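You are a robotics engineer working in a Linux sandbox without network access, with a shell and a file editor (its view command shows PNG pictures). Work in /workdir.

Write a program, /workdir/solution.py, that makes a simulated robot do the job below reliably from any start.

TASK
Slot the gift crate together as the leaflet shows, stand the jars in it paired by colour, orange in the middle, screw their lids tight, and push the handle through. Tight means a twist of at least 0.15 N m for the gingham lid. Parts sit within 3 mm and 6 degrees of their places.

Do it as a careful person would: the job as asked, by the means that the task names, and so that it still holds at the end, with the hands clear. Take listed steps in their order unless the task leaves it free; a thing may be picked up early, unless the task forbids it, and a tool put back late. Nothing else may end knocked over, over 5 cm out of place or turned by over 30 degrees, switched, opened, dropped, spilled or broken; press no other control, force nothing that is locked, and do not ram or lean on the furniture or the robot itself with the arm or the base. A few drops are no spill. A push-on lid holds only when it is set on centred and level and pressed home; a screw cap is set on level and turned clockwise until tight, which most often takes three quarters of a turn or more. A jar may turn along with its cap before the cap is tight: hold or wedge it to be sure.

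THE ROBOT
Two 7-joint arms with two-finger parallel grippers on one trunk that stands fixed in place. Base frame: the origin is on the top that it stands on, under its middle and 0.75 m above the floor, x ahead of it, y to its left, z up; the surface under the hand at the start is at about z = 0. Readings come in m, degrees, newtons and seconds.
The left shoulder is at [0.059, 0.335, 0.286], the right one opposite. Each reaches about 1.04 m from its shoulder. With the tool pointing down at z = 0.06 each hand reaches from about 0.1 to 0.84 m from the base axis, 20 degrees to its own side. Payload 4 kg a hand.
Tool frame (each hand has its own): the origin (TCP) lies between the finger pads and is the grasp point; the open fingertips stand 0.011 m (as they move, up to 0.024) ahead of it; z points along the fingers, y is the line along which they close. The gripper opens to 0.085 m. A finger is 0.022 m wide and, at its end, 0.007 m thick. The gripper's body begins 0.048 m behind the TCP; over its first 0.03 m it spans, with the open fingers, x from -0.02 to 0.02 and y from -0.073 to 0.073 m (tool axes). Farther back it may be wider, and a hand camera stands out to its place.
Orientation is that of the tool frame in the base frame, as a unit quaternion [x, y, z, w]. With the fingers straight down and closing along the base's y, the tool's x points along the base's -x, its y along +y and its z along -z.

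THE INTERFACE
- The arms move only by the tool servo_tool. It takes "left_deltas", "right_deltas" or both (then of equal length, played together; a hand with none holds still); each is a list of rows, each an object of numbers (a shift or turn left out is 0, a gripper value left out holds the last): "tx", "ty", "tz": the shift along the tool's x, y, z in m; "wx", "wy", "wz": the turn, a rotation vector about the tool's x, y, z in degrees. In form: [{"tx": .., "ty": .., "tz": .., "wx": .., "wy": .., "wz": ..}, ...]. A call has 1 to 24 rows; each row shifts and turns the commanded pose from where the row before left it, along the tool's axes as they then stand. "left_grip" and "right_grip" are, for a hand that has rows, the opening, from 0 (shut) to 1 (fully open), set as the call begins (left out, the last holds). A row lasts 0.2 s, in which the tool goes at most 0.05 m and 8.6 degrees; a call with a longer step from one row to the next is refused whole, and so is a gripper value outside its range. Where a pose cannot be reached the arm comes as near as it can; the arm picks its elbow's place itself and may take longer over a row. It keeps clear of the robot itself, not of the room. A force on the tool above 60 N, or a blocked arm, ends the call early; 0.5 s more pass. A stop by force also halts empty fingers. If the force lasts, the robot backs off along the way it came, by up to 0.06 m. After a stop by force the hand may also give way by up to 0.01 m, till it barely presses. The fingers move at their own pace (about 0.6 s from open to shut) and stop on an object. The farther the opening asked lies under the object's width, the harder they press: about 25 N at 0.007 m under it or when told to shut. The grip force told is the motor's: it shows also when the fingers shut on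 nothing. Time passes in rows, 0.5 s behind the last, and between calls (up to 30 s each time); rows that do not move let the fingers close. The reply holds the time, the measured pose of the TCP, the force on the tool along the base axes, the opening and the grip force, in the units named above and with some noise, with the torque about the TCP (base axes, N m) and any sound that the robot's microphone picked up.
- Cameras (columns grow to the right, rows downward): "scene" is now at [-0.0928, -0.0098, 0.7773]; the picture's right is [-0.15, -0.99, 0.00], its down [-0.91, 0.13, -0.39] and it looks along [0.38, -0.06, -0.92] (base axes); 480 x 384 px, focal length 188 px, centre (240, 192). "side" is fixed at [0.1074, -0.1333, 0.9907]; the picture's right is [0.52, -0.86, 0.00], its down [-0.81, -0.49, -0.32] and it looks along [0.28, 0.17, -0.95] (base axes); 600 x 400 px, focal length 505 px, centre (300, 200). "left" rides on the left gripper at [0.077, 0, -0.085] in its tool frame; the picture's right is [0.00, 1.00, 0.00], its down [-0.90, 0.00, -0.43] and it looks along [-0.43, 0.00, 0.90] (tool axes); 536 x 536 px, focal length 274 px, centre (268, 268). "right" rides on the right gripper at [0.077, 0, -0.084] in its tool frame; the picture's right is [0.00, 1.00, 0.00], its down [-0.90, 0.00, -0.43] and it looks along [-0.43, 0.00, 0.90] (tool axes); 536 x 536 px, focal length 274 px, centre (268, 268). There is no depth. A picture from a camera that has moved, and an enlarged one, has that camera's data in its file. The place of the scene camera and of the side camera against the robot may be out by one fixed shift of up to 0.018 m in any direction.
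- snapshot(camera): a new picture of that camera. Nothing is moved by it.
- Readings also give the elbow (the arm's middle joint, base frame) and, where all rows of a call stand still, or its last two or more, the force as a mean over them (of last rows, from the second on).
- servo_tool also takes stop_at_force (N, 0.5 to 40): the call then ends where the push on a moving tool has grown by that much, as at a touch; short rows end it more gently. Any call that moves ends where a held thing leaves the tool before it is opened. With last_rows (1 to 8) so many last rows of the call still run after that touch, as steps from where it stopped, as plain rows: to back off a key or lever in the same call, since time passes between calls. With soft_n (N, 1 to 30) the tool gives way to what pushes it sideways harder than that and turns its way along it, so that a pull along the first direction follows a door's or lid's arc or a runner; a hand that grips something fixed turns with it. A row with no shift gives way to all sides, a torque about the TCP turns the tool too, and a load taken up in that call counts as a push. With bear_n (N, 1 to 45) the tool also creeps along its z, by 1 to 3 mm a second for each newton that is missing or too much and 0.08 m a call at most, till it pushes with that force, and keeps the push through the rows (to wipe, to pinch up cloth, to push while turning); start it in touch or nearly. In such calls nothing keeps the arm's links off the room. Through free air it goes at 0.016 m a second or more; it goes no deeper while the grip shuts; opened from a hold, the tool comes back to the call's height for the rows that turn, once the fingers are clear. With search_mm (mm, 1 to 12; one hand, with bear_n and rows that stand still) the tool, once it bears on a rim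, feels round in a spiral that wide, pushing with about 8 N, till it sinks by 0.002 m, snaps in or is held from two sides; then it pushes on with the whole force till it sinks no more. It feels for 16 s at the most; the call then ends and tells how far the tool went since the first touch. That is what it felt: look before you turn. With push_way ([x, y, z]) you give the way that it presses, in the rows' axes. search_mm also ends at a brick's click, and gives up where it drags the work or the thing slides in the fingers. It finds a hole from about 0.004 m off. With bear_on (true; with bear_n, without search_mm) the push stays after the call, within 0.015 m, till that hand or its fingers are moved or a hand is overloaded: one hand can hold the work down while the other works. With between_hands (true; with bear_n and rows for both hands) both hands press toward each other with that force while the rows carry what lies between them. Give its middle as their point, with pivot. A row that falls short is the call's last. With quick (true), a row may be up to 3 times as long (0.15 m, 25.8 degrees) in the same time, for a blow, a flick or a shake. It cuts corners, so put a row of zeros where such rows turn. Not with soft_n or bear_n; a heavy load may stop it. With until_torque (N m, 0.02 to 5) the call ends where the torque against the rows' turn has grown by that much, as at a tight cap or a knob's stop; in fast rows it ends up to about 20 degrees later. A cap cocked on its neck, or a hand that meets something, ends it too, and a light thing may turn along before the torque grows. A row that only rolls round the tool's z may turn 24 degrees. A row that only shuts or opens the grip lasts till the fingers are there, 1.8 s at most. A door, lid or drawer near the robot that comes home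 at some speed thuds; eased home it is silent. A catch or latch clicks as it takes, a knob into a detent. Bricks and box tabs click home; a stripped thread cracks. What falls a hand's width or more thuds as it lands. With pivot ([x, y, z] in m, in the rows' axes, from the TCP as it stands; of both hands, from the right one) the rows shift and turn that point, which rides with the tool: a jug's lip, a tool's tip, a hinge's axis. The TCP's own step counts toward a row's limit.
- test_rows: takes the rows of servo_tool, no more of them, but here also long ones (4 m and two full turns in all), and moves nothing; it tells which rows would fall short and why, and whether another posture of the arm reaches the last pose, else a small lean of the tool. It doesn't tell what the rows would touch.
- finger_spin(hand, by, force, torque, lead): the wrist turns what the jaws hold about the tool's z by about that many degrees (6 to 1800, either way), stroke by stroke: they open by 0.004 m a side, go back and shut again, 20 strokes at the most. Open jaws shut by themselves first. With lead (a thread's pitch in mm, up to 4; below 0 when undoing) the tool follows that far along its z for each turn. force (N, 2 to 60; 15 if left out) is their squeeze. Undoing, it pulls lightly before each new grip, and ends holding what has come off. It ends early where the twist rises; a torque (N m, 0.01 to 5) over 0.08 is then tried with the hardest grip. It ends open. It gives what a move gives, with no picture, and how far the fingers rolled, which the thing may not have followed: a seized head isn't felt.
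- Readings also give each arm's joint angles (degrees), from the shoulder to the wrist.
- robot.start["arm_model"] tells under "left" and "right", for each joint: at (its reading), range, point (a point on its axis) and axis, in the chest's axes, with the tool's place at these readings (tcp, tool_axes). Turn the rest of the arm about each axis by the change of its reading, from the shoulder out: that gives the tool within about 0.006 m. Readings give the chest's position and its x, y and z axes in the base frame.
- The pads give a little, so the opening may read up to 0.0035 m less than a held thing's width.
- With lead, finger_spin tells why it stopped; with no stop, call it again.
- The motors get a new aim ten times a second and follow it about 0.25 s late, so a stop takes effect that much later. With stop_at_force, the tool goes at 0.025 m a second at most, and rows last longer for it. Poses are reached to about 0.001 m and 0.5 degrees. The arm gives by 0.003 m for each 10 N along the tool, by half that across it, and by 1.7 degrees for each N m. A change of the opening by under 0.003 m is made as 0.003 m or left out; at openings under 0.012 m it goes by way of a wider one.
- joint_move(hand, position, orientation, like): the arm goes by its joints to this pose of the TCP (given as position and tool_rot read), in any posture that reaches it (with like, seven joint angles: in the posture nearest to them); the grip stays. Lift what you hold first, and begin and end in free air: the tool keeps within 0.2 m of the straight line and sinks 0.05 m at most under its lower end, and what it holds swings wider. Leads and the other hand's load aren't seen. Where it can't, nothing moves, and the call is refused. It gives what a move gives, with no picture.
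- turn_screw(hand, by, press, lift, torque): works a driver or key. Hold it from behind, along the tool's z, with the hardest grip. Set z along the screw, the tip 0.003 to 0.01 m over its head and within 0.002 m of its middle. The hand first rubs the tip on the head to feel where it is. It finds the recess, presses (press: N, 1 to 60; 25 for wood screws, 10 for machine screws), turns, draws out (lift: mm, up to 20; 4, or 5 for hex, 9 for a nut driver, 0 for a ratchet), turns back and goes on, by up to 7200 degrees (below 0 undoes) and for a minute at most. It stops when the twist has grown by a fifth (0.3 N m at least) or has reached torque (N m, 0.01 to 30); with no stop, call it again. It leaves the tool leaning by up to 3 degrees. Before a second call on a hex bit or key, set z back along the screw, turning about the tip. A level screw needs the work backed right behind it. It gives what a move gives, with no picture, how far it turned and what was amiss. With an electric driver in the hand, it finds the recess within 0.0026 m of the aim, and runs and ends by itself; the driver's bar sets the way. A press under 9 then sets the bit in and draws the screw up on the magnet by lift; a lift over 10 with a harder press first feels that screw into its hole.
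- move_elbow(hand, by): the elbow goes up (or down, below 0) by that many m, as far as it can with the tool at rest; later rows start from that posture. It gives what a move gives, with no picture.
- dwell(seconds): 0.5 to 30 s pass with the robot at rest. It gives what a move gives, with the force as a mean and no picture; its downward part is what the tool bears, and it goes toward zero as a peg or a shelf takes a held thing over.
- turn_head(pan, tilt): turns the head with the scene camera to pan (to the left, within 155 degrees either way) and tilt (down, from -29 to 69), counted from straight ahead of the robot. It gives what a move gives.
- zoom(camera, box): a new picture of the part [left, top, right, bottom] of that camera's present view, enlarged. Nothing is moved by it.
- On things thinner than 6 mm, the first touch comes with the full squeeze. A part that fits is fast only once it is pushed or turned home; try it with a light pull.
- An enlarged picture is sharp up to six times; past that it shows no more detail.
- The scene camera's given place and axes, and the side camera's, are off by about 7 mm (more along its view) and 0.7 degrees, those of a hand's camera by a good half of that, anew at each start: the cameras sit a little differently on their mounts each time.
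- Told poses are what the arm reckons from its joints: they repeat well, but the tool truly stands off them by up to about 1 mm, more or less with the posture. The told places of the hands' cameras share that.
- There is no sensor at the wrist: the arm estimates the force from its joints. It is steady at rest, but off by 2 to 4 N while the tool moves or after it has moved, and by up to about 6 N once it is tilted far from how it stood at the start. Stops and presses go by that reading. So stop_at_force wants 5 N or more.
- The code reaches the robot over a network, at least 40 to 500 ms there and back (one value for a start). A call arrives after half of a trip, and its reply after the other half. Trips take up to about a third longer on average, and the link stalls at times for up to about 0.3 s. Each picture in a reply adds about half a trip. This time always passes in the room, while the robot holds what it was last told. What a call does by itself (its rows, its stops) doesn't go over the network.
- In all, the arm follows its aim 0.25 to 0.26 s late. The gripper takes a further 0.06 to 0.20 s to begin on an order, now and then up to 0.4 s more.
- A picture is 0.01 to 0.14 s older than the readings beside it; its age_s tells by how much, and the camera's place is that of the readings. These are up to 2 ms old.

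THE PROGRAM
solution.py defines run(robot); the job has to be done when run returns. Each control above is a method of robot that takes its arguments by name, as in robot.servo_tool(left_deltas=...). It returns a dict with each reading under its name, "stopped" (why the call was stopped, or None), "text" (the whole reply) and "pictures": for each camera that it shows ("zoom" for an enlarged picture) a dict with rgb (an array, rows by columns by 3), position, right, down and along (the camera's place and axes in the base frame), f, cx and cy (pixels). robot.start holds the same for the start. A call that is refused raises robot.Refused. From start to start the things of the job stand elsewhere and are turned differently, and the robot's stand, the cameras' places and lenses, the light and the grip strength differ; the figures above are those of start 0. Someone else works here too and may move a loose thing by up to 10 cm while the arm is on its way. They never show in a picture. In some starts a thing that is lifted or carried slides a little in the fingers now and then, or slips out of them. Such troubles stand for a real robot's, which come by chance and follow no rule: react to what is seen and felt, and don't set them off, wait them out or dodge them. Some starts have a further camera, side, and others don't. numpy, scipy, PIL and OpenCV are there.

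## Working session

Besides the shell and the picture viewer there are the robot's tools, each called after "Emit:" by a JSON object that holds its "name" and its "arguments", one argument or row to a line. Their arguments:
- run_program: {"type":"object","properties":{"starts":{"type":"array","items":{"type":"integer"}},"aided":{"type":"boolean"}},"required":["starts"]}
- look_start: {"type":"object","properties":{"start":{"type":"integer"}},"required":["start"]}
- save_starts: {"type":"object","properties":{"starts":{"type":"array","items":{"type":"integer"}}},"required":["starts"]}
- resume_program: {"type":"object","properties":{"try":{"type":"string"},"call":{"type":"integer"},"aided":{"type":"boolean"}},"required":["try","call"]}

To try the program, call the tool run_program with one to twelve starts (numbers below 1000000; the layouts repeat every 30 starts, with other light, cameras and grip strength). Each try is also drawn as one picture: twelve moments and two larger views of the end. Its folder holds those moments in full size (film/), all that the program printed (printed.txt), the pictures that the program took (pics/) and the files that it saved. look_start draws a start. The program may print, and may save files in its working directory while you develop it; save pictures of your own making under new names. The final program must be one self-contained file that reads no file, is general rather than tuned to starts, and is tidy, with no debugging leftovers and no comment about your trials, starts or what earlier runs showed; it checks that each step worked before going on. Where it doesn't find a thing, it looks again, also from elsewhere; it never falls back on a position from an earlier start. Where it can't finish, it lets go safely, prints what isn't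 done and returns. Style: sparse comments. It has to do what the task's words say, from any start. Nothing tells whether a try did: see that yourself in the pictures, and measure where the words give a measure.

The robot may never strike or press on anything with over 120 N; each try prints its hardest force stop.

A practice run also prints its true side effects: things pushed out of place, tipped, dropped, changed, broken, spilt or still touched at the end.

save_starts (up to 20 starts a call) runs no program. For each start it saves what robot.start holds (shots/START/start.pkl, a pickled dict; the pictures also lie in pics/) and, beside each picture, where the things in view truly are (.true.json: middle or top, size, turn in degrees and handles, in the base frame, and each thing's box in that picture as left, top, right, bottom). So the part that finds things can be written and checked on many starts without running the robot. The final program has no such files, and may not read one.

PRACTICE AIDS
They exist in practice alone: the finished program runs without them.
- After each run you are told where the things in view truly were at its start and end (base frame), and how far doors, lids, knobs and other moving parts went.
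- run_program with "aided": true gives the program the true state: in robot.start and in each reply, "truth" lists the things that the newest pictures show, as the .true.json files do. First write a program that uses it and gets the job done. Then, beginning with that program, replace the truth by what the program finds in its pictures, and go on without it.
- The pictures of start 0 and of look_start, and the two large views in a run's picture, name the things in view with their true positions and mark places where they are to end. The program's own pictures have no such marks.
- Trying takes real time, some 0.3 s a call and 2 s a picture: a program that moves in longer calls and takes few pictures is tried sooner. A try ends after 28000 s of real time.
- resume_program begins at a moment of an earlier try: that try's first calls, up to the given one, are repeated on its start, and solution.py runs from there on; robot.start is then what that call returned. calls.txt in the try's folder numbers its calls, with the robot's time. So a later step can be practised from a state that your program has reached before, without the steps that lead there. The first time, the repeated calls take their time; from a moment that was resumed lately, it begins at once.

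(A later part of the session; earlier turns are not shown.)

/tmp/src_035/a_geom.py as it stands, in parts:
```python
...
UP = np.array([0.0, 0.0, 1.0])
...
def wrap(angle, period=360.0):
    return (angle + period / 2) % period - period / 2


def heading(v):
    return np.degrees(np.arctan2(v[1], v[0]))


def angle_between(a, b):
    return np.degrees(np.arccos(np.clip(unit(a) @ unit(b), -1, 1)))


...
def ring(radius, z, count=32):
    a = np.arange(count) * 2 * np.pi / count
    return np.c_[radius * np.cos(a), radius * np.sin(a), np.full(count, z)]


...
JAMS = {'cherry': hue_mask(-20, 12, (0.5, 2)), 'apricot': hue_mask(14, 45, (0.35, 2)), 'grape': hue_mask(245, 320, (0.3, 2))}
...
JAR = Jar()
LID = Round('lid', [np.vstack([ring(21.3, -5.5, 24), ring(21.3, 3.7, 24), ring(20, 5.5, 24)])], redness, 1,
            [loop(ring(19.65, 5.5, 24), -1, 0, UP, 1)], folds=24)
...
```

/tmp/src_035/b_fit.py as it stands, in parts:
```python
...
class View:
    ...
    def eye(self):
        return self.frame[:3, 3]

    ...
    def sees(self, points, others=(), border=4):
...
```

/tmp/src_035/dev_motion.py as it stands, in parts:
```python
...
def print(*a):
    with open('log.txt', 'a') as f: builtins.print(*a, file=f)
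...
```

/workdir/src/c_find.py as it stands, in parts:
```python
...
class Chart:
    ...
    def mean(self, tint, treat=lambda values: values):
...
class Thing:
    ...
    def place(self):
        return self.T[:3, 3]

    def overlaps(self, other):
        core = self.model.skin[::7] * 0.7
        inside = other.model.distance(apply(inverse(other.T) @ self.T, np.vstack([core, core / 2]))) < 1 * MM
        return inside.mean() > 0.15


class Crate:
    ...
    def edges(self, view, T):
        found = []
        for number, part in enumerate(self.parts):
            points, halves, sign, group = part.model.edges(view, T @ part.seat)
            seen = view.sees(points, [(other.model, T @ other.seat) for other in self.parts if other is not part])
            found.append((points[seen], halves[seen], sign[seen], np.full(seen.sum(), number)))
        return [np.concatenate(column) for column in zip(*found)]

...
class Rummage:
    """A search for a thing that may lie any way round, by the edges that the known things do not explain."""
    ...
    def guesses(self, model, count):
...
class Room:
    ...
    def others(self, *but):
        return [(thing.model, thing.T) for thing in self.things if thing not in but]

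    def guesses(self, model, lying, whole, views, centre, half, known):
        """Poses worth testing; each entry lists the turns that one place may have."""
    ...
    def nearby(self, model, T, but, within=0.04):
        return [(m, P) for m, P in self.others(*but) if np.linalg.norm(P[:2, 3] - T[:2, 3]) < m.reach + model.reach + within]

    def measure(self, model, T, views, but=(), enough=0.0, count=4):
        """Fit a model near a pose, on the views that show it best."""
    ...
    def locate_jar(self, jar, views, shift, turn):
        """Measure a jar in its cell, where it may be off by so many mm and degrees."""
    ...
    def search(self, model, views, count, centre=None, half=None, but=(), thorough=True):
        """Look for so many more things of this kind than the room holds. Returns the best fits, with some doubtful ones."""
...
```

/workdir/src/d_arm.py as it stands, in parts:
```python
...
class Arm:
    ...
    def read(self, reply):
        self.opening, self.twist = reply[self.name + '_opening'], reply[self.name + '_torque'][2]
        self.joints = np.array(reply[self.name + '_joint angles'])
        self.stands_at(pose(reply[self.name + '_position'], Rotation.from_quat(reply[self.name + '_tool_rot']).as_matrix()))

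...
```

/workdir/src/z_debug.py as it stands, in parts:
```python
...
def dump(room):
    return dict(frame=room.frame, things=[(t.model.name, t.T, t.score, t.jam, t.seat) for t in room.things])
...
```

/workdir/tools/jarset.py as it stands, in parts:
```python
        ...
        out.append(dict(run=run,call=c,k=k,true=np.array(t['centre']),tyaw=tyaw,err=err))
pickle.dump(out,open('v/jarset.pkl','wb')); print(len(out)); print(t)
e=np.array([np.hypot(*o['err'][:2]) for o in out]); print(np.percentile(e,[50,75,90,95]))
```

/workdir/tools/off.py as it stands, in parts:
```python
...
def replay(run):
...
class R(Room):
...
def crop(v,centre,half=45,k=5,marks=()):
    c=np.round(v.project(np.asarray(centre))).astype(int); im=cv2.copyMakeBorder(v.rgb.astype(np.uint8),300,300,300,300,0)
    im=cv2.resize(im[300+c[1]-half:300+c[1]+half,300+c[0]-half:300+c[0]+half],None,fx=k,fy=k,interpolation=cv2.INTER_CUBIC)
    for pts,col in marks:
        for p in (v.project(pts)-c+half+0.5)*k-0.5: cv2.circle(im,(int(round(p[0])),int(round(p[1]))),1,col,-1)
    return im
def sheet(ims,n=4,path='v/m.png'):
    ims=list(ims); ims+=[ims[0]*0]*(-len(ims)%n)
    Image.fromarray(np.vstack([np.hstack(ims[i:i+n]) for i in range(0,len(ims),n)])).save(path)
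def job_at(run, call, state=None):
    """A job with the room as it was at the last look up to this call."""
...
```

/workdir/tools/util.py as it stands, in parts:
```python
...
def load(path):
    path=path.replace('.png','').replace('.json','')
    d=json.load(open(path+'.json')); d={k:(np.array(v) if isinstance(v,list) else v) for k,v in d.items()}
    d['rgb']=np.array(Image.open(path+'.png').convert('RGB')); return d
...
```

```bash
cd /workdir && cat > tools/jarset3.py <<'EOF'
from off import *
import glob
out=[]
for run in sorted(glob.glob('runs/03[13]_start*')):
    vs=replay(run)
    for v,w in zip(vs,vs[1:]):
        if not v.info['things'] or not v.info['truth']: continue
        room=R(w.info['things'])
        for jar in room.things:
            if jar.model is JAR and jar.seat is not None and not any(t.model is LID and np.linalg.norm((t.place-jar.place)[:2])<0.012 and t.place[2]<0.12 for t in room.things):
                ang=angle_between(v.eye-jar.place,UP); near=room.nearby(JAR,jar.T,[jar])
                ts=[t for t in v.info['truth'] if 'jar' in t['name'] and np.linalg.norm(t['centre']-jar.place)<0.008]
                if ts and ang<14 and v.eye[2]<0.3 and v.sees(jar.place+ring(0.018,0.021,12),near).mean()>0.9:
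                    out.append(dict(run=run,call=v.call,view=v,things=w.info['things'],true=np.array(ts[0]['centre']),tyaw=ts[0]['yaw'],ang=ang,jam=jar.jam))
    for v in vs: v.info={}
pickle.dump(out,open('v/jarset3.pkl','wb')); print(len(out))
EOF
python3 tools/jarset3.py; cat > tools/t3.py <<'EOF'
from off import *
S.trace=lambda *a:0
D=pickle.load(open('v/jarset3.pkl','rb'))
E=[];ims=[]
for o in D:
    v=o['view']; room=R(o['things']); jar=min(room.things,key=lambda t:np.linalg.norm(t.place-o['true']))
    room.locate_jar(jar,[v],3,0); E.append([*(jar.place-o['true'])[:2]*1000,o['ang'],v.eye[2],list(JAMS).index(o['jam'])])
    ims.append(crop(v,o['true']+[0,0,0.02],45,2.6,[(JAR.edges(v,jar.T)[0],(0,255,255))]))
E=np.array(E); n=np.hypot(*E[:,:2].T)
for lo,hi in ((0,5),(5,8),(8,11),(11,14)):
    m=(E[:,2]>lo)&(E[:,2]<=hi); print(lo,hi,m.sum(),np.percentile(n[m],[50,75,90,95,100]).round(2),E[m,3].mean())
sheet([ims[i] for i in np.argsort(-n*(E[:,2]<9))[:24]],6); print(E[np.argsort(-n*(E[:,2]<9))[:24]].round(2).tolist())
EOF
python3 tools/t3.py
```

```text
684
0 5 33 [1.3  1.75 1.93 2.01 2.13] 0.2547796370954907
5 8 161 [0.93 1.35 1.94 2.9  4.45] 0.233530028829967
8 11 327 [0.86 1.29 1.74 1.93 4.37] 0.2179052695626601
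11 14 163 [0.86 1.33 1.72 2.07 3.78] 0.21913664396407664
[[0.06, 4.45, 7.18, 0.18, 1.0], [0.01, 4.24, 7.24, 0.18, 1.0], [0.16, 3.77, 7.42, 0.18, 1.0], [0.16, 3.77, 7.23, 0.18, 1.0], [0.16, 3.77, 7.64, 0.18, 1.0], [3.08, -1.14, 6.28, 0.22, 2.0], [2.97, -0.81, 6.03, 0.22, 2.0], [3.05, -0.2, 6.45, 0.22, 2.0], [2.72, -0.99, 6.08, 0.22, 2.0], [2.39, -0.84, 6.31, 0.22, 2.0], [2.53, 0.03, 7.28, 0.22, 2.0], [1.7, -1.81, 6.41, 0.26, 0.0], [2.47, -0.21, 6.58, 0.22, 2.0], [1.56, 1.61, 8.02, 0.27, 0.0], [1.92, -0.91, 4.46, 0.28, 2.0], [2.1, -0.17, 6.83, 0.22, 2.0], [1.24, 1.69, 8.68, 0.17, 1.0], [1.24, 1.69, 8.97, 0.17, 1.0], [1.24, 1.69, 8.46, 0.17, 1.0], [2.02, 0.02, 4.48, 0.28, 2.0], [2.0, -0.13, 4.16, 0.28, 2.0], [1.49, -1.33, 7.71, 0.23, 0.0], [-1.93, 0.5, 7.45, 0.23, 1.0], [-1.5, -1.29, 8.91, 0.18, 1.0]]
```

View /workdir/v/m.png

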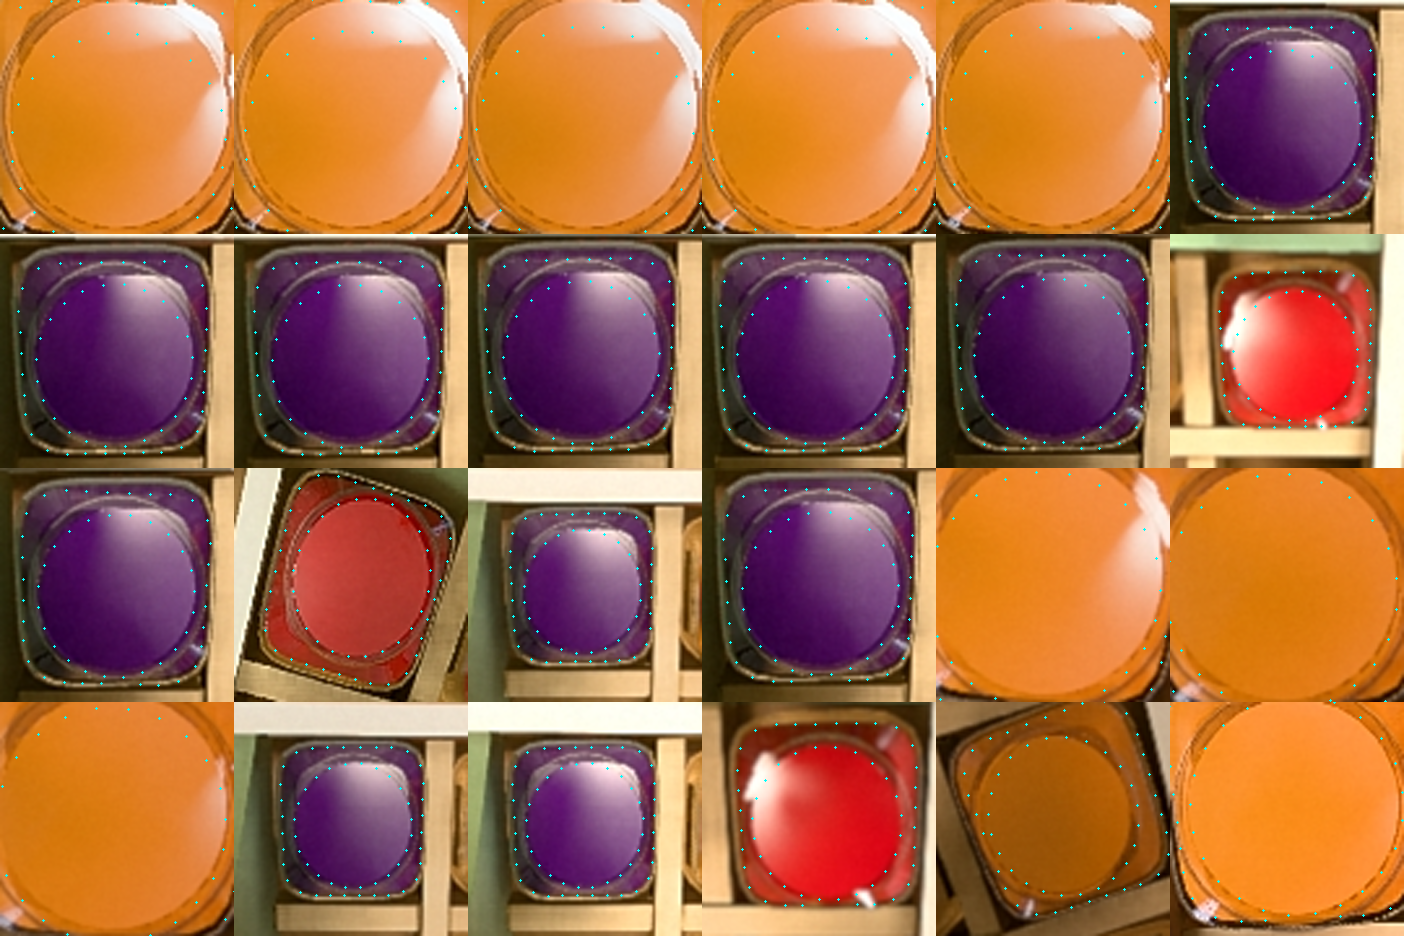

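```bash
cd /workdir && cat > tools/jarset4.py <<'EOF'
from off import *
import copy
D=pickle.load(open('v/jarset.pkl','rb')); cache={}; out=[]
for o in D:
    if o['run'] not in cache: cache={o['run']:replay(o['run'])}
    vs=cache[o['run']]; k=o['k']; v=vs[k-1]; room=R(vs[k].info['things']); jar=min(room.things,key=lambda t:np.linalg.norm(t.place-o['true']))
    extra=[]
    for j in range(k-2,max(k-45,0),-1):
        w=vs[j]; ts=[t for t in w.info['truth'] or [] if 'jar' in t['name'] and np.linalg.norm(t['centre']-o['true'])<0.0003]
        if ts and w.mount is v.mount and 12<angle_between(w.eye-jar.place,UP)<40 and w.eye[2]<0.33 and w.sees(jar.place+ring(0.018,0.021,12),R(w.info['things']).nearby(JAR,jar.T,[])[:0]+[(m,T) for m,T in R(w.info['things']).others() if np.linalg.norm(T[:3,3]-jar.place)>0.008]).mean()>0.6:
            if all(abs(wrap(heading(w.eye-jar.place)-heading(x.eye-jar.place)))>50 for x in [v]+extra): extra.append(w)
    out.append(dict(o,views=[copy.copy(x) for x in [v,vs[k]]+extra[:2]],things=vs[k].info['things']))
    for x in out[-1]['views']: x.info={}
pickle.dump(out,open('v/jarset4.pkl','wb')); print(np.bincount([len(o['views']) for o in out]))
EOF
python3 tools/jarset4.py; cat > tools/t3.py <<'EOF'
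from off import *
S.trace=lambda *a:0
D=[o for o in pickle.load(open('v/jarset4.pkl','rb')) if len(o['views'])>2]
res={}
for o in D:
  for name,vs in (('one',o['views'][:1]),('low',o['views'][:2]),('multi',o['views'][:1]+o['views'][2:])):
    room=R(o['things']); jar=min(room.things,key=lambda t:np.linalg.norm(t.place-o['true']))
    room.locate_jar(jar,vs,3,0); res.setdefault(name,[]).append((jar.place-o['true'])[:2]*1000)
for k,e in res.items():
    n=np.hypot(*np.array(e).T); print(k,len(n),np.percentile(n,[50,75,90,95,100]).round(2),(n>1.8).sum())
EOF
python3 tools/t3.py
```

```text
[ 0  0 76 36 32]
one 68 [0.77 1.2  1.59 1.64 4.25] 3
low 68 [0.92 1.32 1.65 1.99 5.92] 4
multi 68 [0.86 1.24 1.58 1.65 1.81] 2
```

```bash
cd /workdir && cat > tools/t4.py <<'EOF'
import re,glob,numpy as np
rows=[]
for run in sorted(glob.glob('runs/03[1-7]_start*')):
    L=open(run+'/log.txt').read().split('\n'); seq=[]; step=0
    for l in L+['=== step 99']:
        m=re.search(r'=== step (\d+)',l)
        if m:
            if seq: rows.append((run[5:],step,seq))
            seq=[]; step=int(m.group(1))
        m=re.search(r'locate jar (\S+)',l)
        if m: sc=float(m.group(1))
        m=re.search(r' stroke (\S+) (\S+) (\S+) 0',l)
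        if m and seq: seq[-1][3]=max(seq[-1][3],float(m.group(3)))
        m=re.search(r'jar skew (\S+) threaded (\S+)',l)
        if m:
            y=re.search(r'yaw (\S+)/(\S+)',l)
            seq.append([float(m.group(1)),float(m.group(2)),round(sc,2),0,round((float(y.group(1))-float(y.group(2))+45)%90-45,1) if y else None])
ok=[r for r in rows if len(r[2])==2 and abs(r[2][1][1]-180)<5 and abs(r[2][0][1])<5]
print(len(rows),len(ok),np.std([r[2][1][1] for r in ok]),np.mean([r[2][1][1] for r in ok]),np.percentile([r[2][0][3] for r in ok],[0,5,50,95,100]))
for r in rows:
    if r not in ok: print(r)
EOF
python3 tools/t4.py
```

```text
Traceback (most recent call last):
  File "/workdir/tools/t4.py", line 13, in <module>
    if m and seq: seq[-1][3]=max(seq[-1][3],float(m.group(3)))
                                            ~~~~~^^^^^^^^^^^^
ValueError: could not convert string to float: '['
```

```bash
cd /workdir && sed -i "s/' stroke (\\\\S+) (\\\\S+) (\\\\S+) 0'/' stroke (\\\\S+) (\\\\S+) ([-\\\\d.]+) 0\\\\.0\\\\d+ twist'/" tools/t4.py && python3 tools/t4.py | cut -c1-230
```

```text
Traceback (most recent call last):
  File "/workdir/tools/t4.py", line 4, in <module>
    L=open(run+'/log.txt').read().split('\n'); seq=[]; step=0
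      ~~~~^^^^^^^^^^^^^^^^
FileNotFoundError: [Errno 2] No such file or directory: 'runs/036_start19/log.txt'
```

```bash
cd /workdir && sed -i "s#glob.glob('runs/03\[1-7\]_start\*')#[f[:-8] for f in glob.glob('runs/03[1-9]_start*/log.txt')]#" tools/t4.py && python3 tools/t4.py | cut -c1-230
```

```text
175 152 1.4341181766501472 179.50394736842105 [202.1   203.455 206.8   211.39  212.8  ]
('031_start0', 13, [[0.2, 7.3, 0.87, 216.0, -0.6], [8.5, 188.3, 0.79, 188.6, 0.4], [-0.6, 187.5, 0.85, 0, -0.7]])
('031_start13', 13, [[-0.9, 4.7, 0.85, 214.8, -0.9], [7.9, 187.1, 0.77, 186.1, 0.6], [-2.8, 184.0, 0.81, 0, -2.2]])
('031_start2', 13, [[-0.5, 3.7, 0.85, 213.1, -0.4], [6.3, 185.5, 0.74, 185.3, 1.3], [-1.2, 184.1, 0.85, 0, -0.1]])
('031_start2', 14, [[-0.7, -6.9, 0.79, 205.4, -1.7], [-3.1, 174.1, 0.78, 205.1, -0.1], [-4.4, 173.2, 0.8, 172.4, -1.5], [1.6, 174.5, 0.86, 0, 0.5]])
('031_start3', 13, [[0.7, 1.3, 0.86, 204.8, -0.2], [-4.2, 176.2, 0.75, 175.3, -2.4], [3.5, 178.8, 0.73, 0, 1.4]])
('031_start3', 16, [[1.3, 0.4, 0.77, 206.8, -0.7], [6.2, 184.0, 0.73, 184.0, 2.9], [-3.1, 180.8, 0.8, 0, -0.3]])
('031_start5', 13, [[2.5, 4.7, 0.83, 215.3, -0.4], [4.7, 183.8, 0.8, 184.4, -1.6], [1.2, 185.0, 0.83, 0, -0.1]])
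('031_start6', 14, [[0.9, -1.0, 0.73, 208.6, -0.3], [4.7, 183.5, 0.8, 184.2, 4.5], [-5.0, 179.7, 0.74, 179.2, -0.1], [1.5, 180.8, 0.71, 0, 2.3]])
('031_start9', 17, [[-3.5, -3.0, 0.77, 199.2, -1.5], [-4.4, 174.3, 0.82, 209.4, 1.4], [1.4, 179.2, 0.8, 0, 0.2]])
('033_start15', 16, [[-3.1, -1.3, 0.83, 210.9, -3.2], [4.6, 183.6, 0.76, 182.8, 2.1], [-9.1, 174.4, 0.8, 208.8, -7.6], [4.4, 181.7, 0.8, 182.5, 0.0], [-8.3, 173.7, 0.78, 173.4, -8.7], [8.0, 181.4, 0.84, 180.4, -0.6], [2.3, 183.4, 
('033_start17', 13, [[-1.4, 1.2, 0.82, 212.0, -2.7], [5.6, 183.3, 0.78, 0, 0.2], [-0.5, 182.3, 0.87, 0, -0.8]])
('033_start17', 18, [[0.5, 0.7, 0.76, 209.7, 0.9], [4.3, 181.6, 0.77, 180.9, 0.6], [0.6, 182.1, 0.8, 0, 0.8]])
('033_start21', 13, [[-0.2, 1.2, 0.84, 198.0, -0.3], [-12.1, 167.4, 0.85, 205.3, 0.4], [-9.6, 166.9, 0.84, 167.2, -0.9], [-1.3, 166.1, 0.77, 0, -1.6]])
('033_start4', 13, [[0.1, -0.1, 0.87, 201.9, -1.1], [-3.3, 174.6, 0.85, 210.5, -0.5], [1.0, 178.9, 0.85, 0, -2.3]])
('033_start4', 15, [[4.7, 6.1, 0.72, 205.2, 5.6], [0.7, 178.9, 0.73, 0, -1.3]])
('035_start25', 14, [[1.4, 2.6, 0.86, 212.4, -0.1], [5.8, 183.5, 0.93, 183.7, 0.5], [-0.6, 182.7, 0.87, 0, 0.1]])
('035_start25', 15, [[-1.9, -0.3, 0.83, 199.6, -0.2], [-4.1, 174.5, 0.88, 206.3, -0.3], [1.7, 179.8, 0.89, 0, -0.4]])
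('037_start121', 14, [[-0.1, 1.6, 0.89, 213.2, None], [5.4, 183.0, 0.66, 183.3, None], [-0.3, 183.0, 0.79, 0, None]])
('037_start125', 13, [[0.1, -0.5, 0.88, 208.7, None], [-19.4, 159.7, 0.71, 0, None]])
('037_start128', 17, [[-0.9, -1.5, 0.89, 202.4, None], [-4.7, 174.9, 0.77, 203.3, None], [-1.4, 178.4, 0.9, 0, None]])
('037_start129', 13, [[-0.9, 4.5, 0.9, 216.7, None], [6.8, 187.9, 0.81, 187.5, None], [-3.2, 184.7, 0.92, 0, None]])
('037_start131', 15, [[-1.7, -0.1, 0.77, 193.3, None], [-4.9, 173.6, 0.81, 204.3, None], [1.6, 180.6, 0.79, 0, None]])
('037_start133', 13, [[0.9, 0.3, 0.87, 205.2, None], [25.1, 204.1, 0.59, 203.5, None], [44.7, 248.2, 0.72, 248.2, None]])
```

```bash
cd /workdir && for s in 133 125; do awk '/=== step 13/,/=== step 14/' runs/037_start$s/log.txt | grep -v "stock\|stroke lid" | cut -c1-150 | grep -B8 -A3 -m2 "jar skew" | tail -14; echo; done
```

```text
547 1061 stroke -47 -47.5 140.4 0.0412 twist 0.26
--
557 1078 stroke -12.56 -10.78 197.2 0.0416 twist 0.54
559 1079 stroke -7 -8 205.2 0.0416 twist 0.53
560 1082 twist 0.3
563 1085 stroke 19.56 20.28 184.9 0.0416 twist 0.16
568 1092 stroke 5.936 5.968 179 0.0412 twist 0.23
571 1095 crate 0.6318 [341.6  -0.9   0.5] y0.22
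571 1095 lid on 0.59 lid [370.7  55.3  70.8] y-43.72 tilt 0.8
571 1095 locate jar 0.5947
571 1095 jar skew 25.1 threaded 204.1 jar [371.7  52.6  47.2] y25.34 tilt 0.2
576 1104 stroke -25.12 -24.56 203.5 0.0412 twist 0.41
579 1108 crate 0.5626 [342.2  -1.    1.5] y0.08
579 1108 lid on 0.56 lid [368.3  54.8  70.5] y-68.31 tilt 0.3

477 894 stroke -41 -41.5 122.4 0.041 twist 0.17
--
493 919 twist 0.09
496 922 stroke -7 -3.5 208.7 0.0418 twist 0.42
497 924 twist 0.35
500 927 stroke 14 14.5 194.2 0.0418 twist 0.04
505 934 stroke 15.19 15.1 179.1 0.0421 twist -0.05
508 938 crate 0.671 [341.4  -0.5   0.6] y-0.08
508 938 lid on 0.76 lid [370.9  61.8  70. ] y75.18 tilt 0.1
508 938 locate jar 0.7063
508 938 jar skew -19.4 threaded 159.7 jar [370.5  62.2  47.1] y-109.45 tilt 0.1
510 942   .. stopped in row 5 (left hand): the force on the tool changed by as much as was asked; the commanded p  
510 942 TROUBLE the fingers do not get round the lid
515 949 crate 0.7913 [340.7   0.2   1. ] y-0.05
```

```bash
cd /workdir && cat > tools/t3.py <<'EOF'
from off import *
ims=[]
for run,calls in (('037_start133',(536,571,579)),('037_start125',(466,508,515))):
    vs=replay('runs/'+run)
    for c in calls:
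        k=[i for i,v in enumerate(vs) if v.call<=c][-1]; v=vs[k]; room=R(vs[k+1].info['things'])
        jar=min([t for t in room.things if t.model is JAR],key=lambda t:np.linalg.norm(t.place-[0.37,0.056,0.047]))
        lid=min([t for t in room.things if t.model is LID],key=lambda t:np.linalg.norm(t.place-[0.37,0.056,0.07]))
        p=JAR.edges(v,jar.T)[0]; p=p[v.sees(p,room.nearby(JAR,jar.T,[jar]))]
        im=crop(v,[0.369,0.056,0.06],80,3,[(p,(0,255,255)),(LID.edges(v,lid.T)[0],(0,255,0))]).copy(); cv2.putText(im,'%s %d'%(run[-3:],v.call),(4,16),0,0.55,(255,255,0),2); ims.append(im)
sheet(ims,3)
EOF
python3 tools/t3.py
```

```text
(no output)
```

View /workdir/v/m.png

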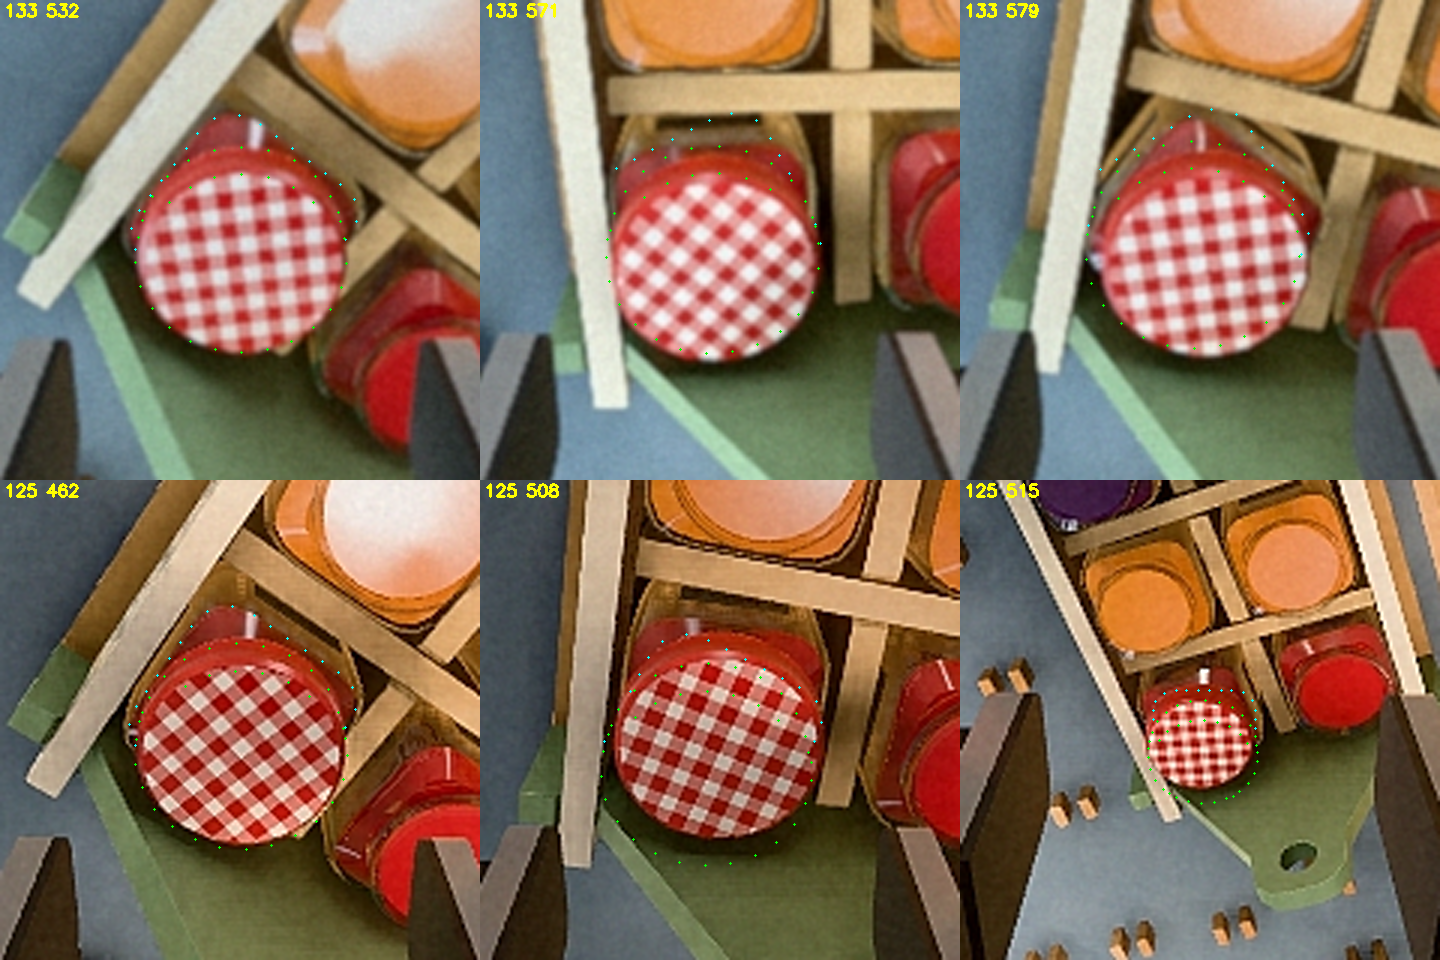

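```bash
cd /workdir && awk '/=== step 14/,/=== end/' runs/037_start123/log.txt | grep -v "stock\|stroke lid\| crate " | cut -c1-150 | head -64; grep -c . runs/037_start123/log.txt
```

```text
467 1006 === step 14 cherry lid real 978
467 1006 plan direct lid 44.88 right [   0.3549   -0.3334    0.0374 -150.0446   -4.4939    7.7977] 0.056
471 1020 seen lid [ 362.2 -329.6   14.5] y-0.18 tilt 0.0
471 1020 plan direct lid 11.55 right [   0.3558   -0.3332    0.0374 -150.1765   -4.476     7.8081] 0.056
474 1027 seen lid [ 362.2 -329.5   14.5] y-0.07 tilt 0.0
474 1027 plan direct lid 11.55 right [   0.3558   -0.3332    0.0374 -150.0746   -4.4898    7.8001] 0.056
478 1039 grip lid 0.0422 0.042
482 1047 held before lid [314.6  45.3 165. ] y29.60 tilt 0.1
482 1047 held 0.60 lid [315.6  45.6 163.5] y31.01 tilt 0.3
484 1049 held before lid [313.1  45.9 108.6] y30.06 tilt 0.5
484 1049 held 0.62 lid [313.4  46.1 108.6] y30.40 tilt 0.9
484 1049 locate jar 0.7007
484 1049 jar jar [311.4  56.4  46.8] y-0.10 tilt 0.2
486 1055   .. stopped in row 9 (right hand): the force on the tool changed by as much as was asked; the commanded   
486 1055 lowered 0 0 0.003896
486 1055 lowered lid [311.   57.   77.2] y29.96 tilt 0.0
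487 1056   .. stopped in row 3 (right hand): the force on the tool changed by as much as was asked; the commanded   
487 1056 lowered -0.3941 0.4916 0.002091
487 1056 lowered lid [311.2  56.6  75.4] y29.81 tilt 0.1
491 1061 placed 0.28 lid [316.5  56.7  73.9] y5.55 tilt 1.5
493 1066 placed 0.22 lid [316.3  57.1  74.3] y4.41 tilt 1.8
495 1072 placed 0.22 lid [306.7  55.8  73.8] y8.22 tilt 2.8
495 1072 TROUBLE the cherry lid is not in its place
500 1084 plan direct lid 10.01 left [ 0.3115  0.0543  0.1014 82.9638  2.1339 -2.0127] 0.056
504 1097 TROUBLE the cherry lid is not where it was
523 1139 found lid ()
523 1139 plan direct lid 33.25 right [   0.2895   -0.2714    0.0374 -107.6596   -8.5759    2.7303] 0.056
527 1166 seen lid [ 291.8 -264.8   14.5] y102.39 tilt 0.0
527 1166 plan direct lid 11.03 right [   0.2896   -0.2718    0.0374 -107.6106   -8.5782    2.7229] 0.056
530 1175 seen lid [ 292.1 -264.6   14.5] y102.16 tilt 0.0
530 1175 plan direct lid 11.03 right [   0.2898   -0.2716    0.0374 -107.8402   -8.5672    2.7573] 0.056
534 1186 grip lid 0.0422 0.042
538 1193 held before lid [310.4  44.6 163.9] y89.96 tilt 0.1
538 1193 held 0.73 lid [311.2  45.4 165.3] y90.92 tilt 0.3
540 1196 held before lid [310.9  45.6 108.3] y89.90 tilt 0.1
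540 1196 held 0.75 lid [310.8  45.4 108. ] y89.89 tilt 0.4
540 1196 locate jar 0.6464
540 1196 jar jar [310.5  59.   46.7] y2.21 tilt 0.3
542 1201   .. stopped in row 7 (right hand): the force on the tool changed by as much as was asked; the commanded   
542 1201 lowered 0 0 0.01631
542 1201 lowered lid [310.5  59.   89.5] y89.47 tilt 0.2
545 1204 held before lid [310.1  49.7 164. ] y89.40 tilt 0.3
545 1204 held 0.73 lid [310.5  50.2 164.9] y89.49 tilt 7.2
547 1207 held before lid [310.3  47.8 109. ] y89.93 tilt 0.3
547 1207 held 0.73 lid [310.2  47.8 108.6] y89.56 tilt 0.7
547 1207 locate jar 0.6292
547 1207 jar jar [310.6  57.1  46.7] y-0.74 tilt 0.3
549 1212   .. stopped in row 7 (right hand): the force on the tool changed by as much as was asked; the commanded   
549 1212 lowered 0 0 0.015
549 1212 lowered lid [310.7  57.2  88.2] y89.51 tilt 0.2
550 1214 TROUBLE the lid catches
558 1237 held before lid [309.9  45.7 163. ] y90.13 tilt 0.2
558 1237 held 0.77 lid [310.3  46.4 163.6] y90.28 tilt 9.9
560 1240 held before lid [310.   46.5 107.9] y89.84 tilt 0.2
560 1240 held 0.69 lid [310.   46.6 108.1] y90.07 tilt 0.4
560 1240 locate jar 0.7582
560 1240 jar jar [310.4  56.9  46.8] y-0.24 tilt 0.2
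562 1245   .. stopped in row 7 (right hand): the force on the tool changed by as much as was asked; the commanded   
562 1245 lowered 0 0 0.0156
562 1245 lowered lid [310.5  56.4  88.9] y90.02 tilt 0.4
565 1248 held before lid [310.1  47.2 163.2] y89.62 tilt 0.2
565 1248 held 0.74 lid [310.2  47.4 163.2] y89.58 tilt 4.0
567 1250 held before lid [310.5  46.4 109.1] y89.91 tilt 0.3
567 1250 held 0.69 lid [310.5  46.5 109.3] y90.05 tilt 0.4
450
```

```bash
cd /workdir && cat > tools/t3.py <<'EOF'
from off import *
job,vs=job_at('runs/037_start123',523); room=job.room
views=[v for v in vs if 504<v.call<=523]; print([v.call for v in views])
print([(t.model.name,t.place.round(3)) for t in room.things if t.model is LID])
place=np.array([0.3115,0.0543,0.075])
G=Rummage(room,views,place[:2],0.2,room.things).guesses(LID,14)
ims=[]
for T in G:
    t=room.measure(LID,T,views,count=7); print(T[:3,3].round(3),round(angle_between(T[:3,2],UP)),'->',t.place.round(3),round(angle_between(t.T[:3,2],UP)),round(t.score,2),[k.model.name for k in room.things if t.overlaps(k)])
sheet([crop(v,place,60,3) for v in views],4)
EOF
python3 tools/t3.py
```

```text
[509, 511, 513, 515, 517, 519, 521, 523]
[('lid', array([0.368, 0.056, 0.071])), ('lid', array([ 0.292, -0.264,  0.014])), ('lid', array([ 0.361, -0.17 ,  0.015])), ('lid', array([ 0.253, -0.337,  0.014])), ('lid', array([ 0.362, -0.249,  0.014]))]
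[0.312 0.035 0.074] 60 -> [0.314 0.038 0.069] 41 0.6 ['jar']
[0.312 0.035 0.074] 60 -> [0.31  0.037 0.071] 53 0.45 []
[0.312 0.035 0.071] 30 -> [0.312 0.04  0.07 ] 41 0.75 ['jar']
[0.312 0.035 0.074] 15 -> [0.312 0.04  0.071] 23 0.16 ['jar']
[0.312 0.035 0.074] 120 -> [0.312 0.036 0.073] 120 0.17 []
[0.312 0.032 0.083] 150 -> [0.312 0.033 0.083] 149 0.11 []
[0.312 0.035 0.083] 135 -> [0.312 0.035 0.085] 133 0.11 []
[0.315 0.035 0.083] 45 -> [0.314 0.037 0.081] 45 0.13 []
[0.315 0.035 0.074] 45 -> [0.314 0.036 0.074] 46 0.18 []
[0.309 0.035 0.068] 60 -> [0.31  0.033 0.067] 65 0.42 []
[0.303 0.035 0.083] 60 -> [0.302 0.036 0.081] 61 0.11 []
[0.312 0.035 0.083] 30 -> [0.311 0.035 0.083] 31 0.11 []
[0.312 0.032 0.08 ] 45 -> [0.312 0.033 0.077] 42 0.07 []
[0.312 0.035 0.08 ] 180 -> [0.312 0.036 0.079] 175 0.1 []
```

View /workdir/v/m.png

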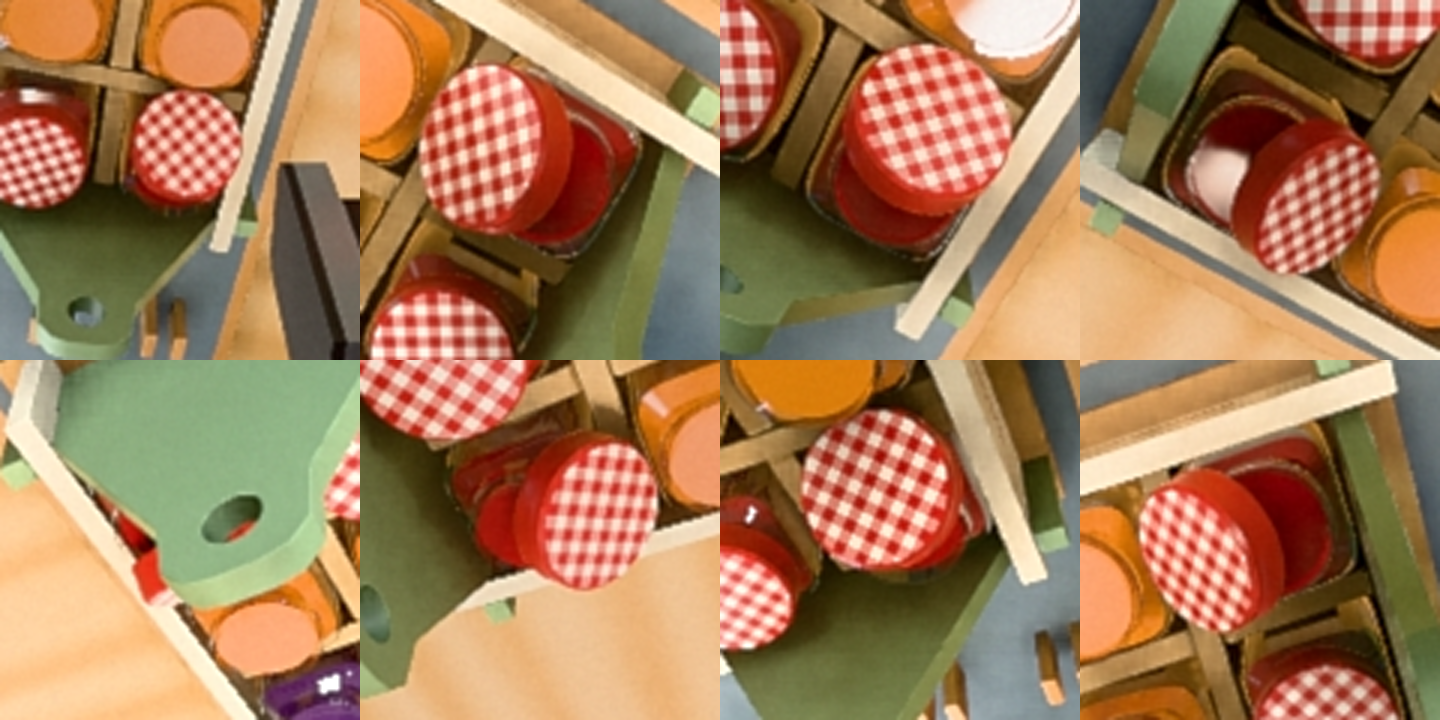

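```bash
cd /workdir && grep -n "TROUBLE" runs/037_start123/log.txt | cut -c1-100 | head -20; grep -B6 -m1 "no room to set" runs/037_start123/log.txt | cut -c1-200; cat src/e_plan.py
```

```text
342:495 1072 TROUBLE the cherry lid is not in its place
345:504 1097 TROUBLE the cherry lid is not where it was
377:550 1214 TROUBLE the lid catches
401:570 1257 TROUBLE the lid catches
427:595 1316 TROUBLE the lid catches
431:605 1342 TROUBLE no room to set the lid down
435:615 1364 TROUBLE no room to set the lid down
439:625 1389 TROUBLE no room to set the lid down
443:635 1414 TROUBLE no room to set the lid down
447:645 1438 TROUBLE no room to set the lid down
594 1314 lowered 0 0 0.01289
594 1314 lowered lid [314.6  57.6  86.1] y89.70 tilt 0.3
595 1316 TROUBLE the lid catches
600 1329 crate 0.7727 [340.8   0.2   0.5] y-0.15
605 1342 held before lid [ 395.8 -221.7  217.6] y67.20 tilt 35.7
605 1342 held 0.30 lid [ 396.5 -221.5  215.7] y68.26 tilt 39.9
605 1342 TROUBLE no room to set the lid down


# ---------------------------------------------------------------- grasps

class Grasp:
    """The tool's pose G in a thing's frame, the width held, and the opening to come in with. A final one can seat the thing."""

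    def __init__(self, G, width, play, cost, final):
        self.G, self.width, self.cost, self.final = G, width, cost, final
        self.entry, self.release = width + play, max(width + min(play, 6 * MM), 0.016)


def pinches(point, closing, approach, width, play, cost, leans=(0,), final=True):
    """Grasps whose fingertips reach a point; when they lean, their leading corner does. Sizes in mm."""
    for lean in leans:
        z = spin(np.multiply(closing, np.radians(lean))) @ approach
        for y in (np.array(closing), np.negative(closing)):
            x = np.cross(y, z)
            origin = np.multiply(point, MM) - z * tip_reach(width * MM) - x * 0.011 * np.sign(round(x @ approach, 6))
            yield Grasp(pose(origin, np.c_[x, y, z]), width * MM, play * MM, cost + (lean / 20) ** 2, final)


def plate_grasps(plate):
    half, top = plate.length / 2 / MM, plate.height / 2 / MM
    depth = min(26, 2 * top - 16)
    for x in np.arange(-(half // 7) + 2, half // 7 - 1) * 7:
        for way in (1, -1):
            pad = np.array([(x + a, 0, way * (top - b)) for a in range(-10, 11, 2) for b in np.linspace(1, depth, 7)]) * MM
            cover = np.mean(plate.distance(pad) < 0)
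            if cover > 0.55:
                cost = (x / 30) ** 2 + 6 * (1 - cover)
                yield from pinches((x, 0, way * (top - depth)), (0, 1, 0), (0, 0, -way), 8, 14, cost, (0, -12, 12, -24, 24))
                yield from pinches((x, 0, way * (top - depth)), (0, 1, 0), (0, 0, -way), 8, 8, cost + 4)
            if top < 35 and abs(x) < 50:
                for play, cost in ((12, 0), (6, 3)):
                    yield from pinches((x, -2.3 * way, 0), (0, 0, 1), (0, -way, 0), 2 * top, play, cost + (x / 40) ** 2, (0, -20, 20, -35, 35))
    for way in (1, -1):
        if plate is END:
            yield from pinches((0, -2.3 * way, -63.5), (1, 0, 0), (0, -way, 0), 40, 12, 4, (0,))
            for x in (-65, 65):
                yield from pinches((x, -2.3 * way, -33), (0, 0, 1), (0, -way, 0), 38, 10, 2, (0, 20 * way * np.sign(x)))
        for x, z, width in {SHORT: [(27.75, -1, 46.5), (-27.75, -1, 46.5)],
                            LONG: [(55.75, 1, 46.5), (-55.75, 1, 46.5), (0, 1, 47)]}.get(plate, ()):
            yield from pinches((x, -0.8 * way, z * 8.7), (1, 0, 0), (0, -way, 0), width, 2.6, 12, (35 * way * z,))


def handle_grasps():
    for depth, cost in ((9, 0), (4.3, 2)):
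        for z in (-94.5, 94.5):
            yield from pinches((-depth, 0, z), (0, 1, 0), (-1, 0, 0), 12, 14, cost)
        for z, roll in product(range(-90, 91, 15), (0, -20, 20)):
            R = rot('z', roll)
            yield from pinches(R @ (-depth, 0, z), R[:, 1], -R[:, 0], 12, 9, cost + (z / 40) ** 2 + (roll / 14) ** 2, final=False)


def jar_grasps():
    for play, cost in ((14, 0), (7, 3)):
        for closing in ring(1, 0, 24)[:12]:
            yield from pinches((0, 0, 16.5), closing, -UP, 36, play, cost)
            for lean in (9, 18, 27, 38, 50):
                yield from pinches((0, 0, 16.5 - min(lean / 9, 2)), closing, -UP, 36, play, cost + 6, (-lean, lean))
        for closing, angle, reach in product(np.eye(3)[:2], range(0, 360, 15), (6, -8)):
            approach = spin(closing * np.radians(angle)) @ UP
            yield from pinches(reach * approach - 9 * UP, closing, approach, 44, play, cost + 8 - reach / 3, final=False)


def lid_grasps():
    for (play, cost), closing, way in product(((14, 0), (7, 3)), ring(1, 0, 24)[:12], (1, -1)):
        yield from pinches((0, 0, 0.5 * way), closing, -UP * way, 42, play, cost, final=way > 0)
        for lean in (9, 18, 27, 38, 50):
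            yield from pinches(UP * way * (0.5 - min(lean / 6, 4.5)), closing, -UP * way, 42, play, cost + 6, (-lean, lean), way > 0)
        yield from pinches(closing * way * 9, UP, -closing * way, 11, play, cost + 10, final=False)


@lru_cache(None)
def grasps(model):
    return list(plate_grasps(model) if isinstance(model, Plate) else {HANDLE: handle_grasps, JAR: jar_grasps, LID: lid_grasps}[model]())


class Planner:
    """Chooses arms and grasps for taking a thing and bringing it to one of its goal poses."""

    def __init__(self, room, thing, goals, views=(), failures=(), before=None, steepest=None):
        self.room, self.thing, self.goals, self.views, self.failures = room, thing, goals, views, failures
        self.obstacles = room.fixtures + [other for other in room.things if other is not thing]
        self.before, self.known, self.steepest = before, {}, steepest or (24 if thing.model is JAR else 35)

    def effort(self, arm, tool, steepest=60):
        if angle_between(tool[:3, 2], -UP) > steepest:
            return np.inf
        stance = arm.stance_for(tool)
        if not arm.reaches(stance, 0):
            return np.inf
        failed = sum(17 * close_to(where, tool, 0.012, 25) + 3 * close_to(where, tool, 0.05, 181) for who, where in self.failures if who is arm)
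        return ((angle_between(tool[:3, 2], -UP) / 14) ** 2 + 4 * max(0, 1 - arm.yaw_room(stance) / 30)
                + 15 * max(0, -arm.side * stance[1]) + 8 * (not arm.reaches(stance, 0.008)) + failed)

    def crowding(self, tool, *openings):
        key = (*(tool[:3].ravel() * 3000).round(), *openings)
            self.known[key] = 0.0
            for other in self.obstacles:
                room = min(gap(hand(opening), tool, other.model, other.T, 8 * MM) for opening in openings)
                self.known[key] += (4 - room / (2 * MM)) ** 2 if room > 0.3 * MM else np.inf
                if np.isinf(self.known[key]):
                    break

    def taking(self, arm, grasp, exact):
        tool = self.thing.T @ grasp.G
        cost = grasp.cost + self.effort(arm, tool)
        if self.before:
            cost += 6 * (arm is not self.before[0]) + 2 * (not close_to(tool, self.before[1], 1, 9))
        if exact and cost < np.inf:
            tips = box((-0.012, 0, 0.012), np.outer((-1, 1), grasp.entry / 2 + np.array([0, 0.004, 0.009])).ravel(),
                       [tip_reach(grasp.width) - 0.003])
            cost += self.crowding(tool, grasp.entry, grasp.width) + 40 * self.room.unswept(apply(tool, tips), self.views)
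        return cost

    def placing(self, arm, G, opening, exact=True):
        """The cost of the best goal for a hand at G, and that goal."""
        best = np.inf, None
        for goal in self.goals:
            cost = self.effort(arm, goal @ G, self.steepest)
            if exact and cost < best[0]:
                cost += self.crowding(goal @ G, opening)
            if cost < best[0]:
                best = cost, goal
        return best

    def seating(self, arm, grasp, exact):
        if (arm, grasp, exact) not in self.known:
            self.known[arm, grasp, exact] = self.placing(arm, grasp.G, grasp.release, exact)[0] if grasp.final else np.inf
        return self.known[arm, grasp, exact]

    def goal(self, arm):
        """The best goal for the thing as the hand now holds it, or None."""
        return self.placing(arm, inverse(arm.in_hand), arm.grasp.release)[1] if arm.grasp.final else None

    def partner(self, arm, grasp, G, banned=()):
        """The best grasp for the other hand to take over with, while this one holds the thing at G."""
        def cost(second, exact):
            spread = angle_between(G[:3, 2], second.G[:3, 2])
            if spread < 65 or any(close_to(second.G, other.G, 0.01, 20) for other in banned):
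                return np.inf
            total = second.cost + 6 * (spread > 135) + self.seating(arm.other, second, False)
            if exact and total < np.inf:
                room = gap(hand(grasp.entry), G, hand(second.entry), second.G, 0.02)
                if room < 7 * MM:
                    return np.inf
                total += (10 - room / (2 * MM)) ** 2 / 4 + self.seating(arm.other, second, True) - self.seating(arm.other, second, False)
            return total
        return cheapest([second for second in grasps(self.thing.model) if second.final and second.G[2, 2] < -0.9], cost, 30)

    def choose(self, arms):
        """An arm and a grasp to take the thing with: straight to its goal, else by a change of hands, else to set it down."""
        def direct(option, exact):
            cost = self.taking(*option, exact) if option[1].final else np.inf
            return cost + self.seating(*option, exact) if cost < np.inf else cost

        def handed(option, exact):
            cost = self.taking(*option, exact)
            return cost + self.partner(*option, option[1].G)[0] if exact and cost < np.inf else cost

        def moved(option, exact):
            return self.taking(*option, exact) + 15 * (self.thing.model in (JAR, LID) and option[1].G[2, 2] > -0.6)

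        options = [(arm, grasp) for arm in arms for grasp in grasps(self.thing.model)]
        if self.room.threaded(self.thing):
            outer = apply(inverse(self.thing.T), self.room.frame[:3, 3] + UP * 0.12)[2]
            options = [(arm, grasp) for arm, grasp in options if grasp.final and grasp.G[2, 3] * outer < 0]
        for cost, most in ((direct, 200), (handed, 25), (moved, 50)):
            if cost is not handed or self.thing.model is not HANDLE and (self.thing.T[2, 2] < 0.7 or isinstance(self.thing.model, Plate)):
                total, option = cheapest(options, cost, most)
                if option:
                    trace('plan', cost.__name__, self.thing.model.name, total, option[0].name, option[0].stance_for(self.thing.T @ option[1].G), option[1].entry)  # dbg
                    return option
        raise Trouble(f'the {self.thing.model.name} is out of the fingers\' reach')


def cheapest(options, cost, most=200):
    """The option of least exact cost. The rough cost is never more than the exact one."""
    best, tested = (np.inf, None), 0
    for rough, option in sorted(((cost(option, False), option) for option in options), key=lambda entry: entry[0]):
        if rough >= best[0] or tested >= most:
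            break
        exact = cost(option, True)
        tested += exact < np.inf
        if exact < best[0]:
            best = exact, option
    return best
```

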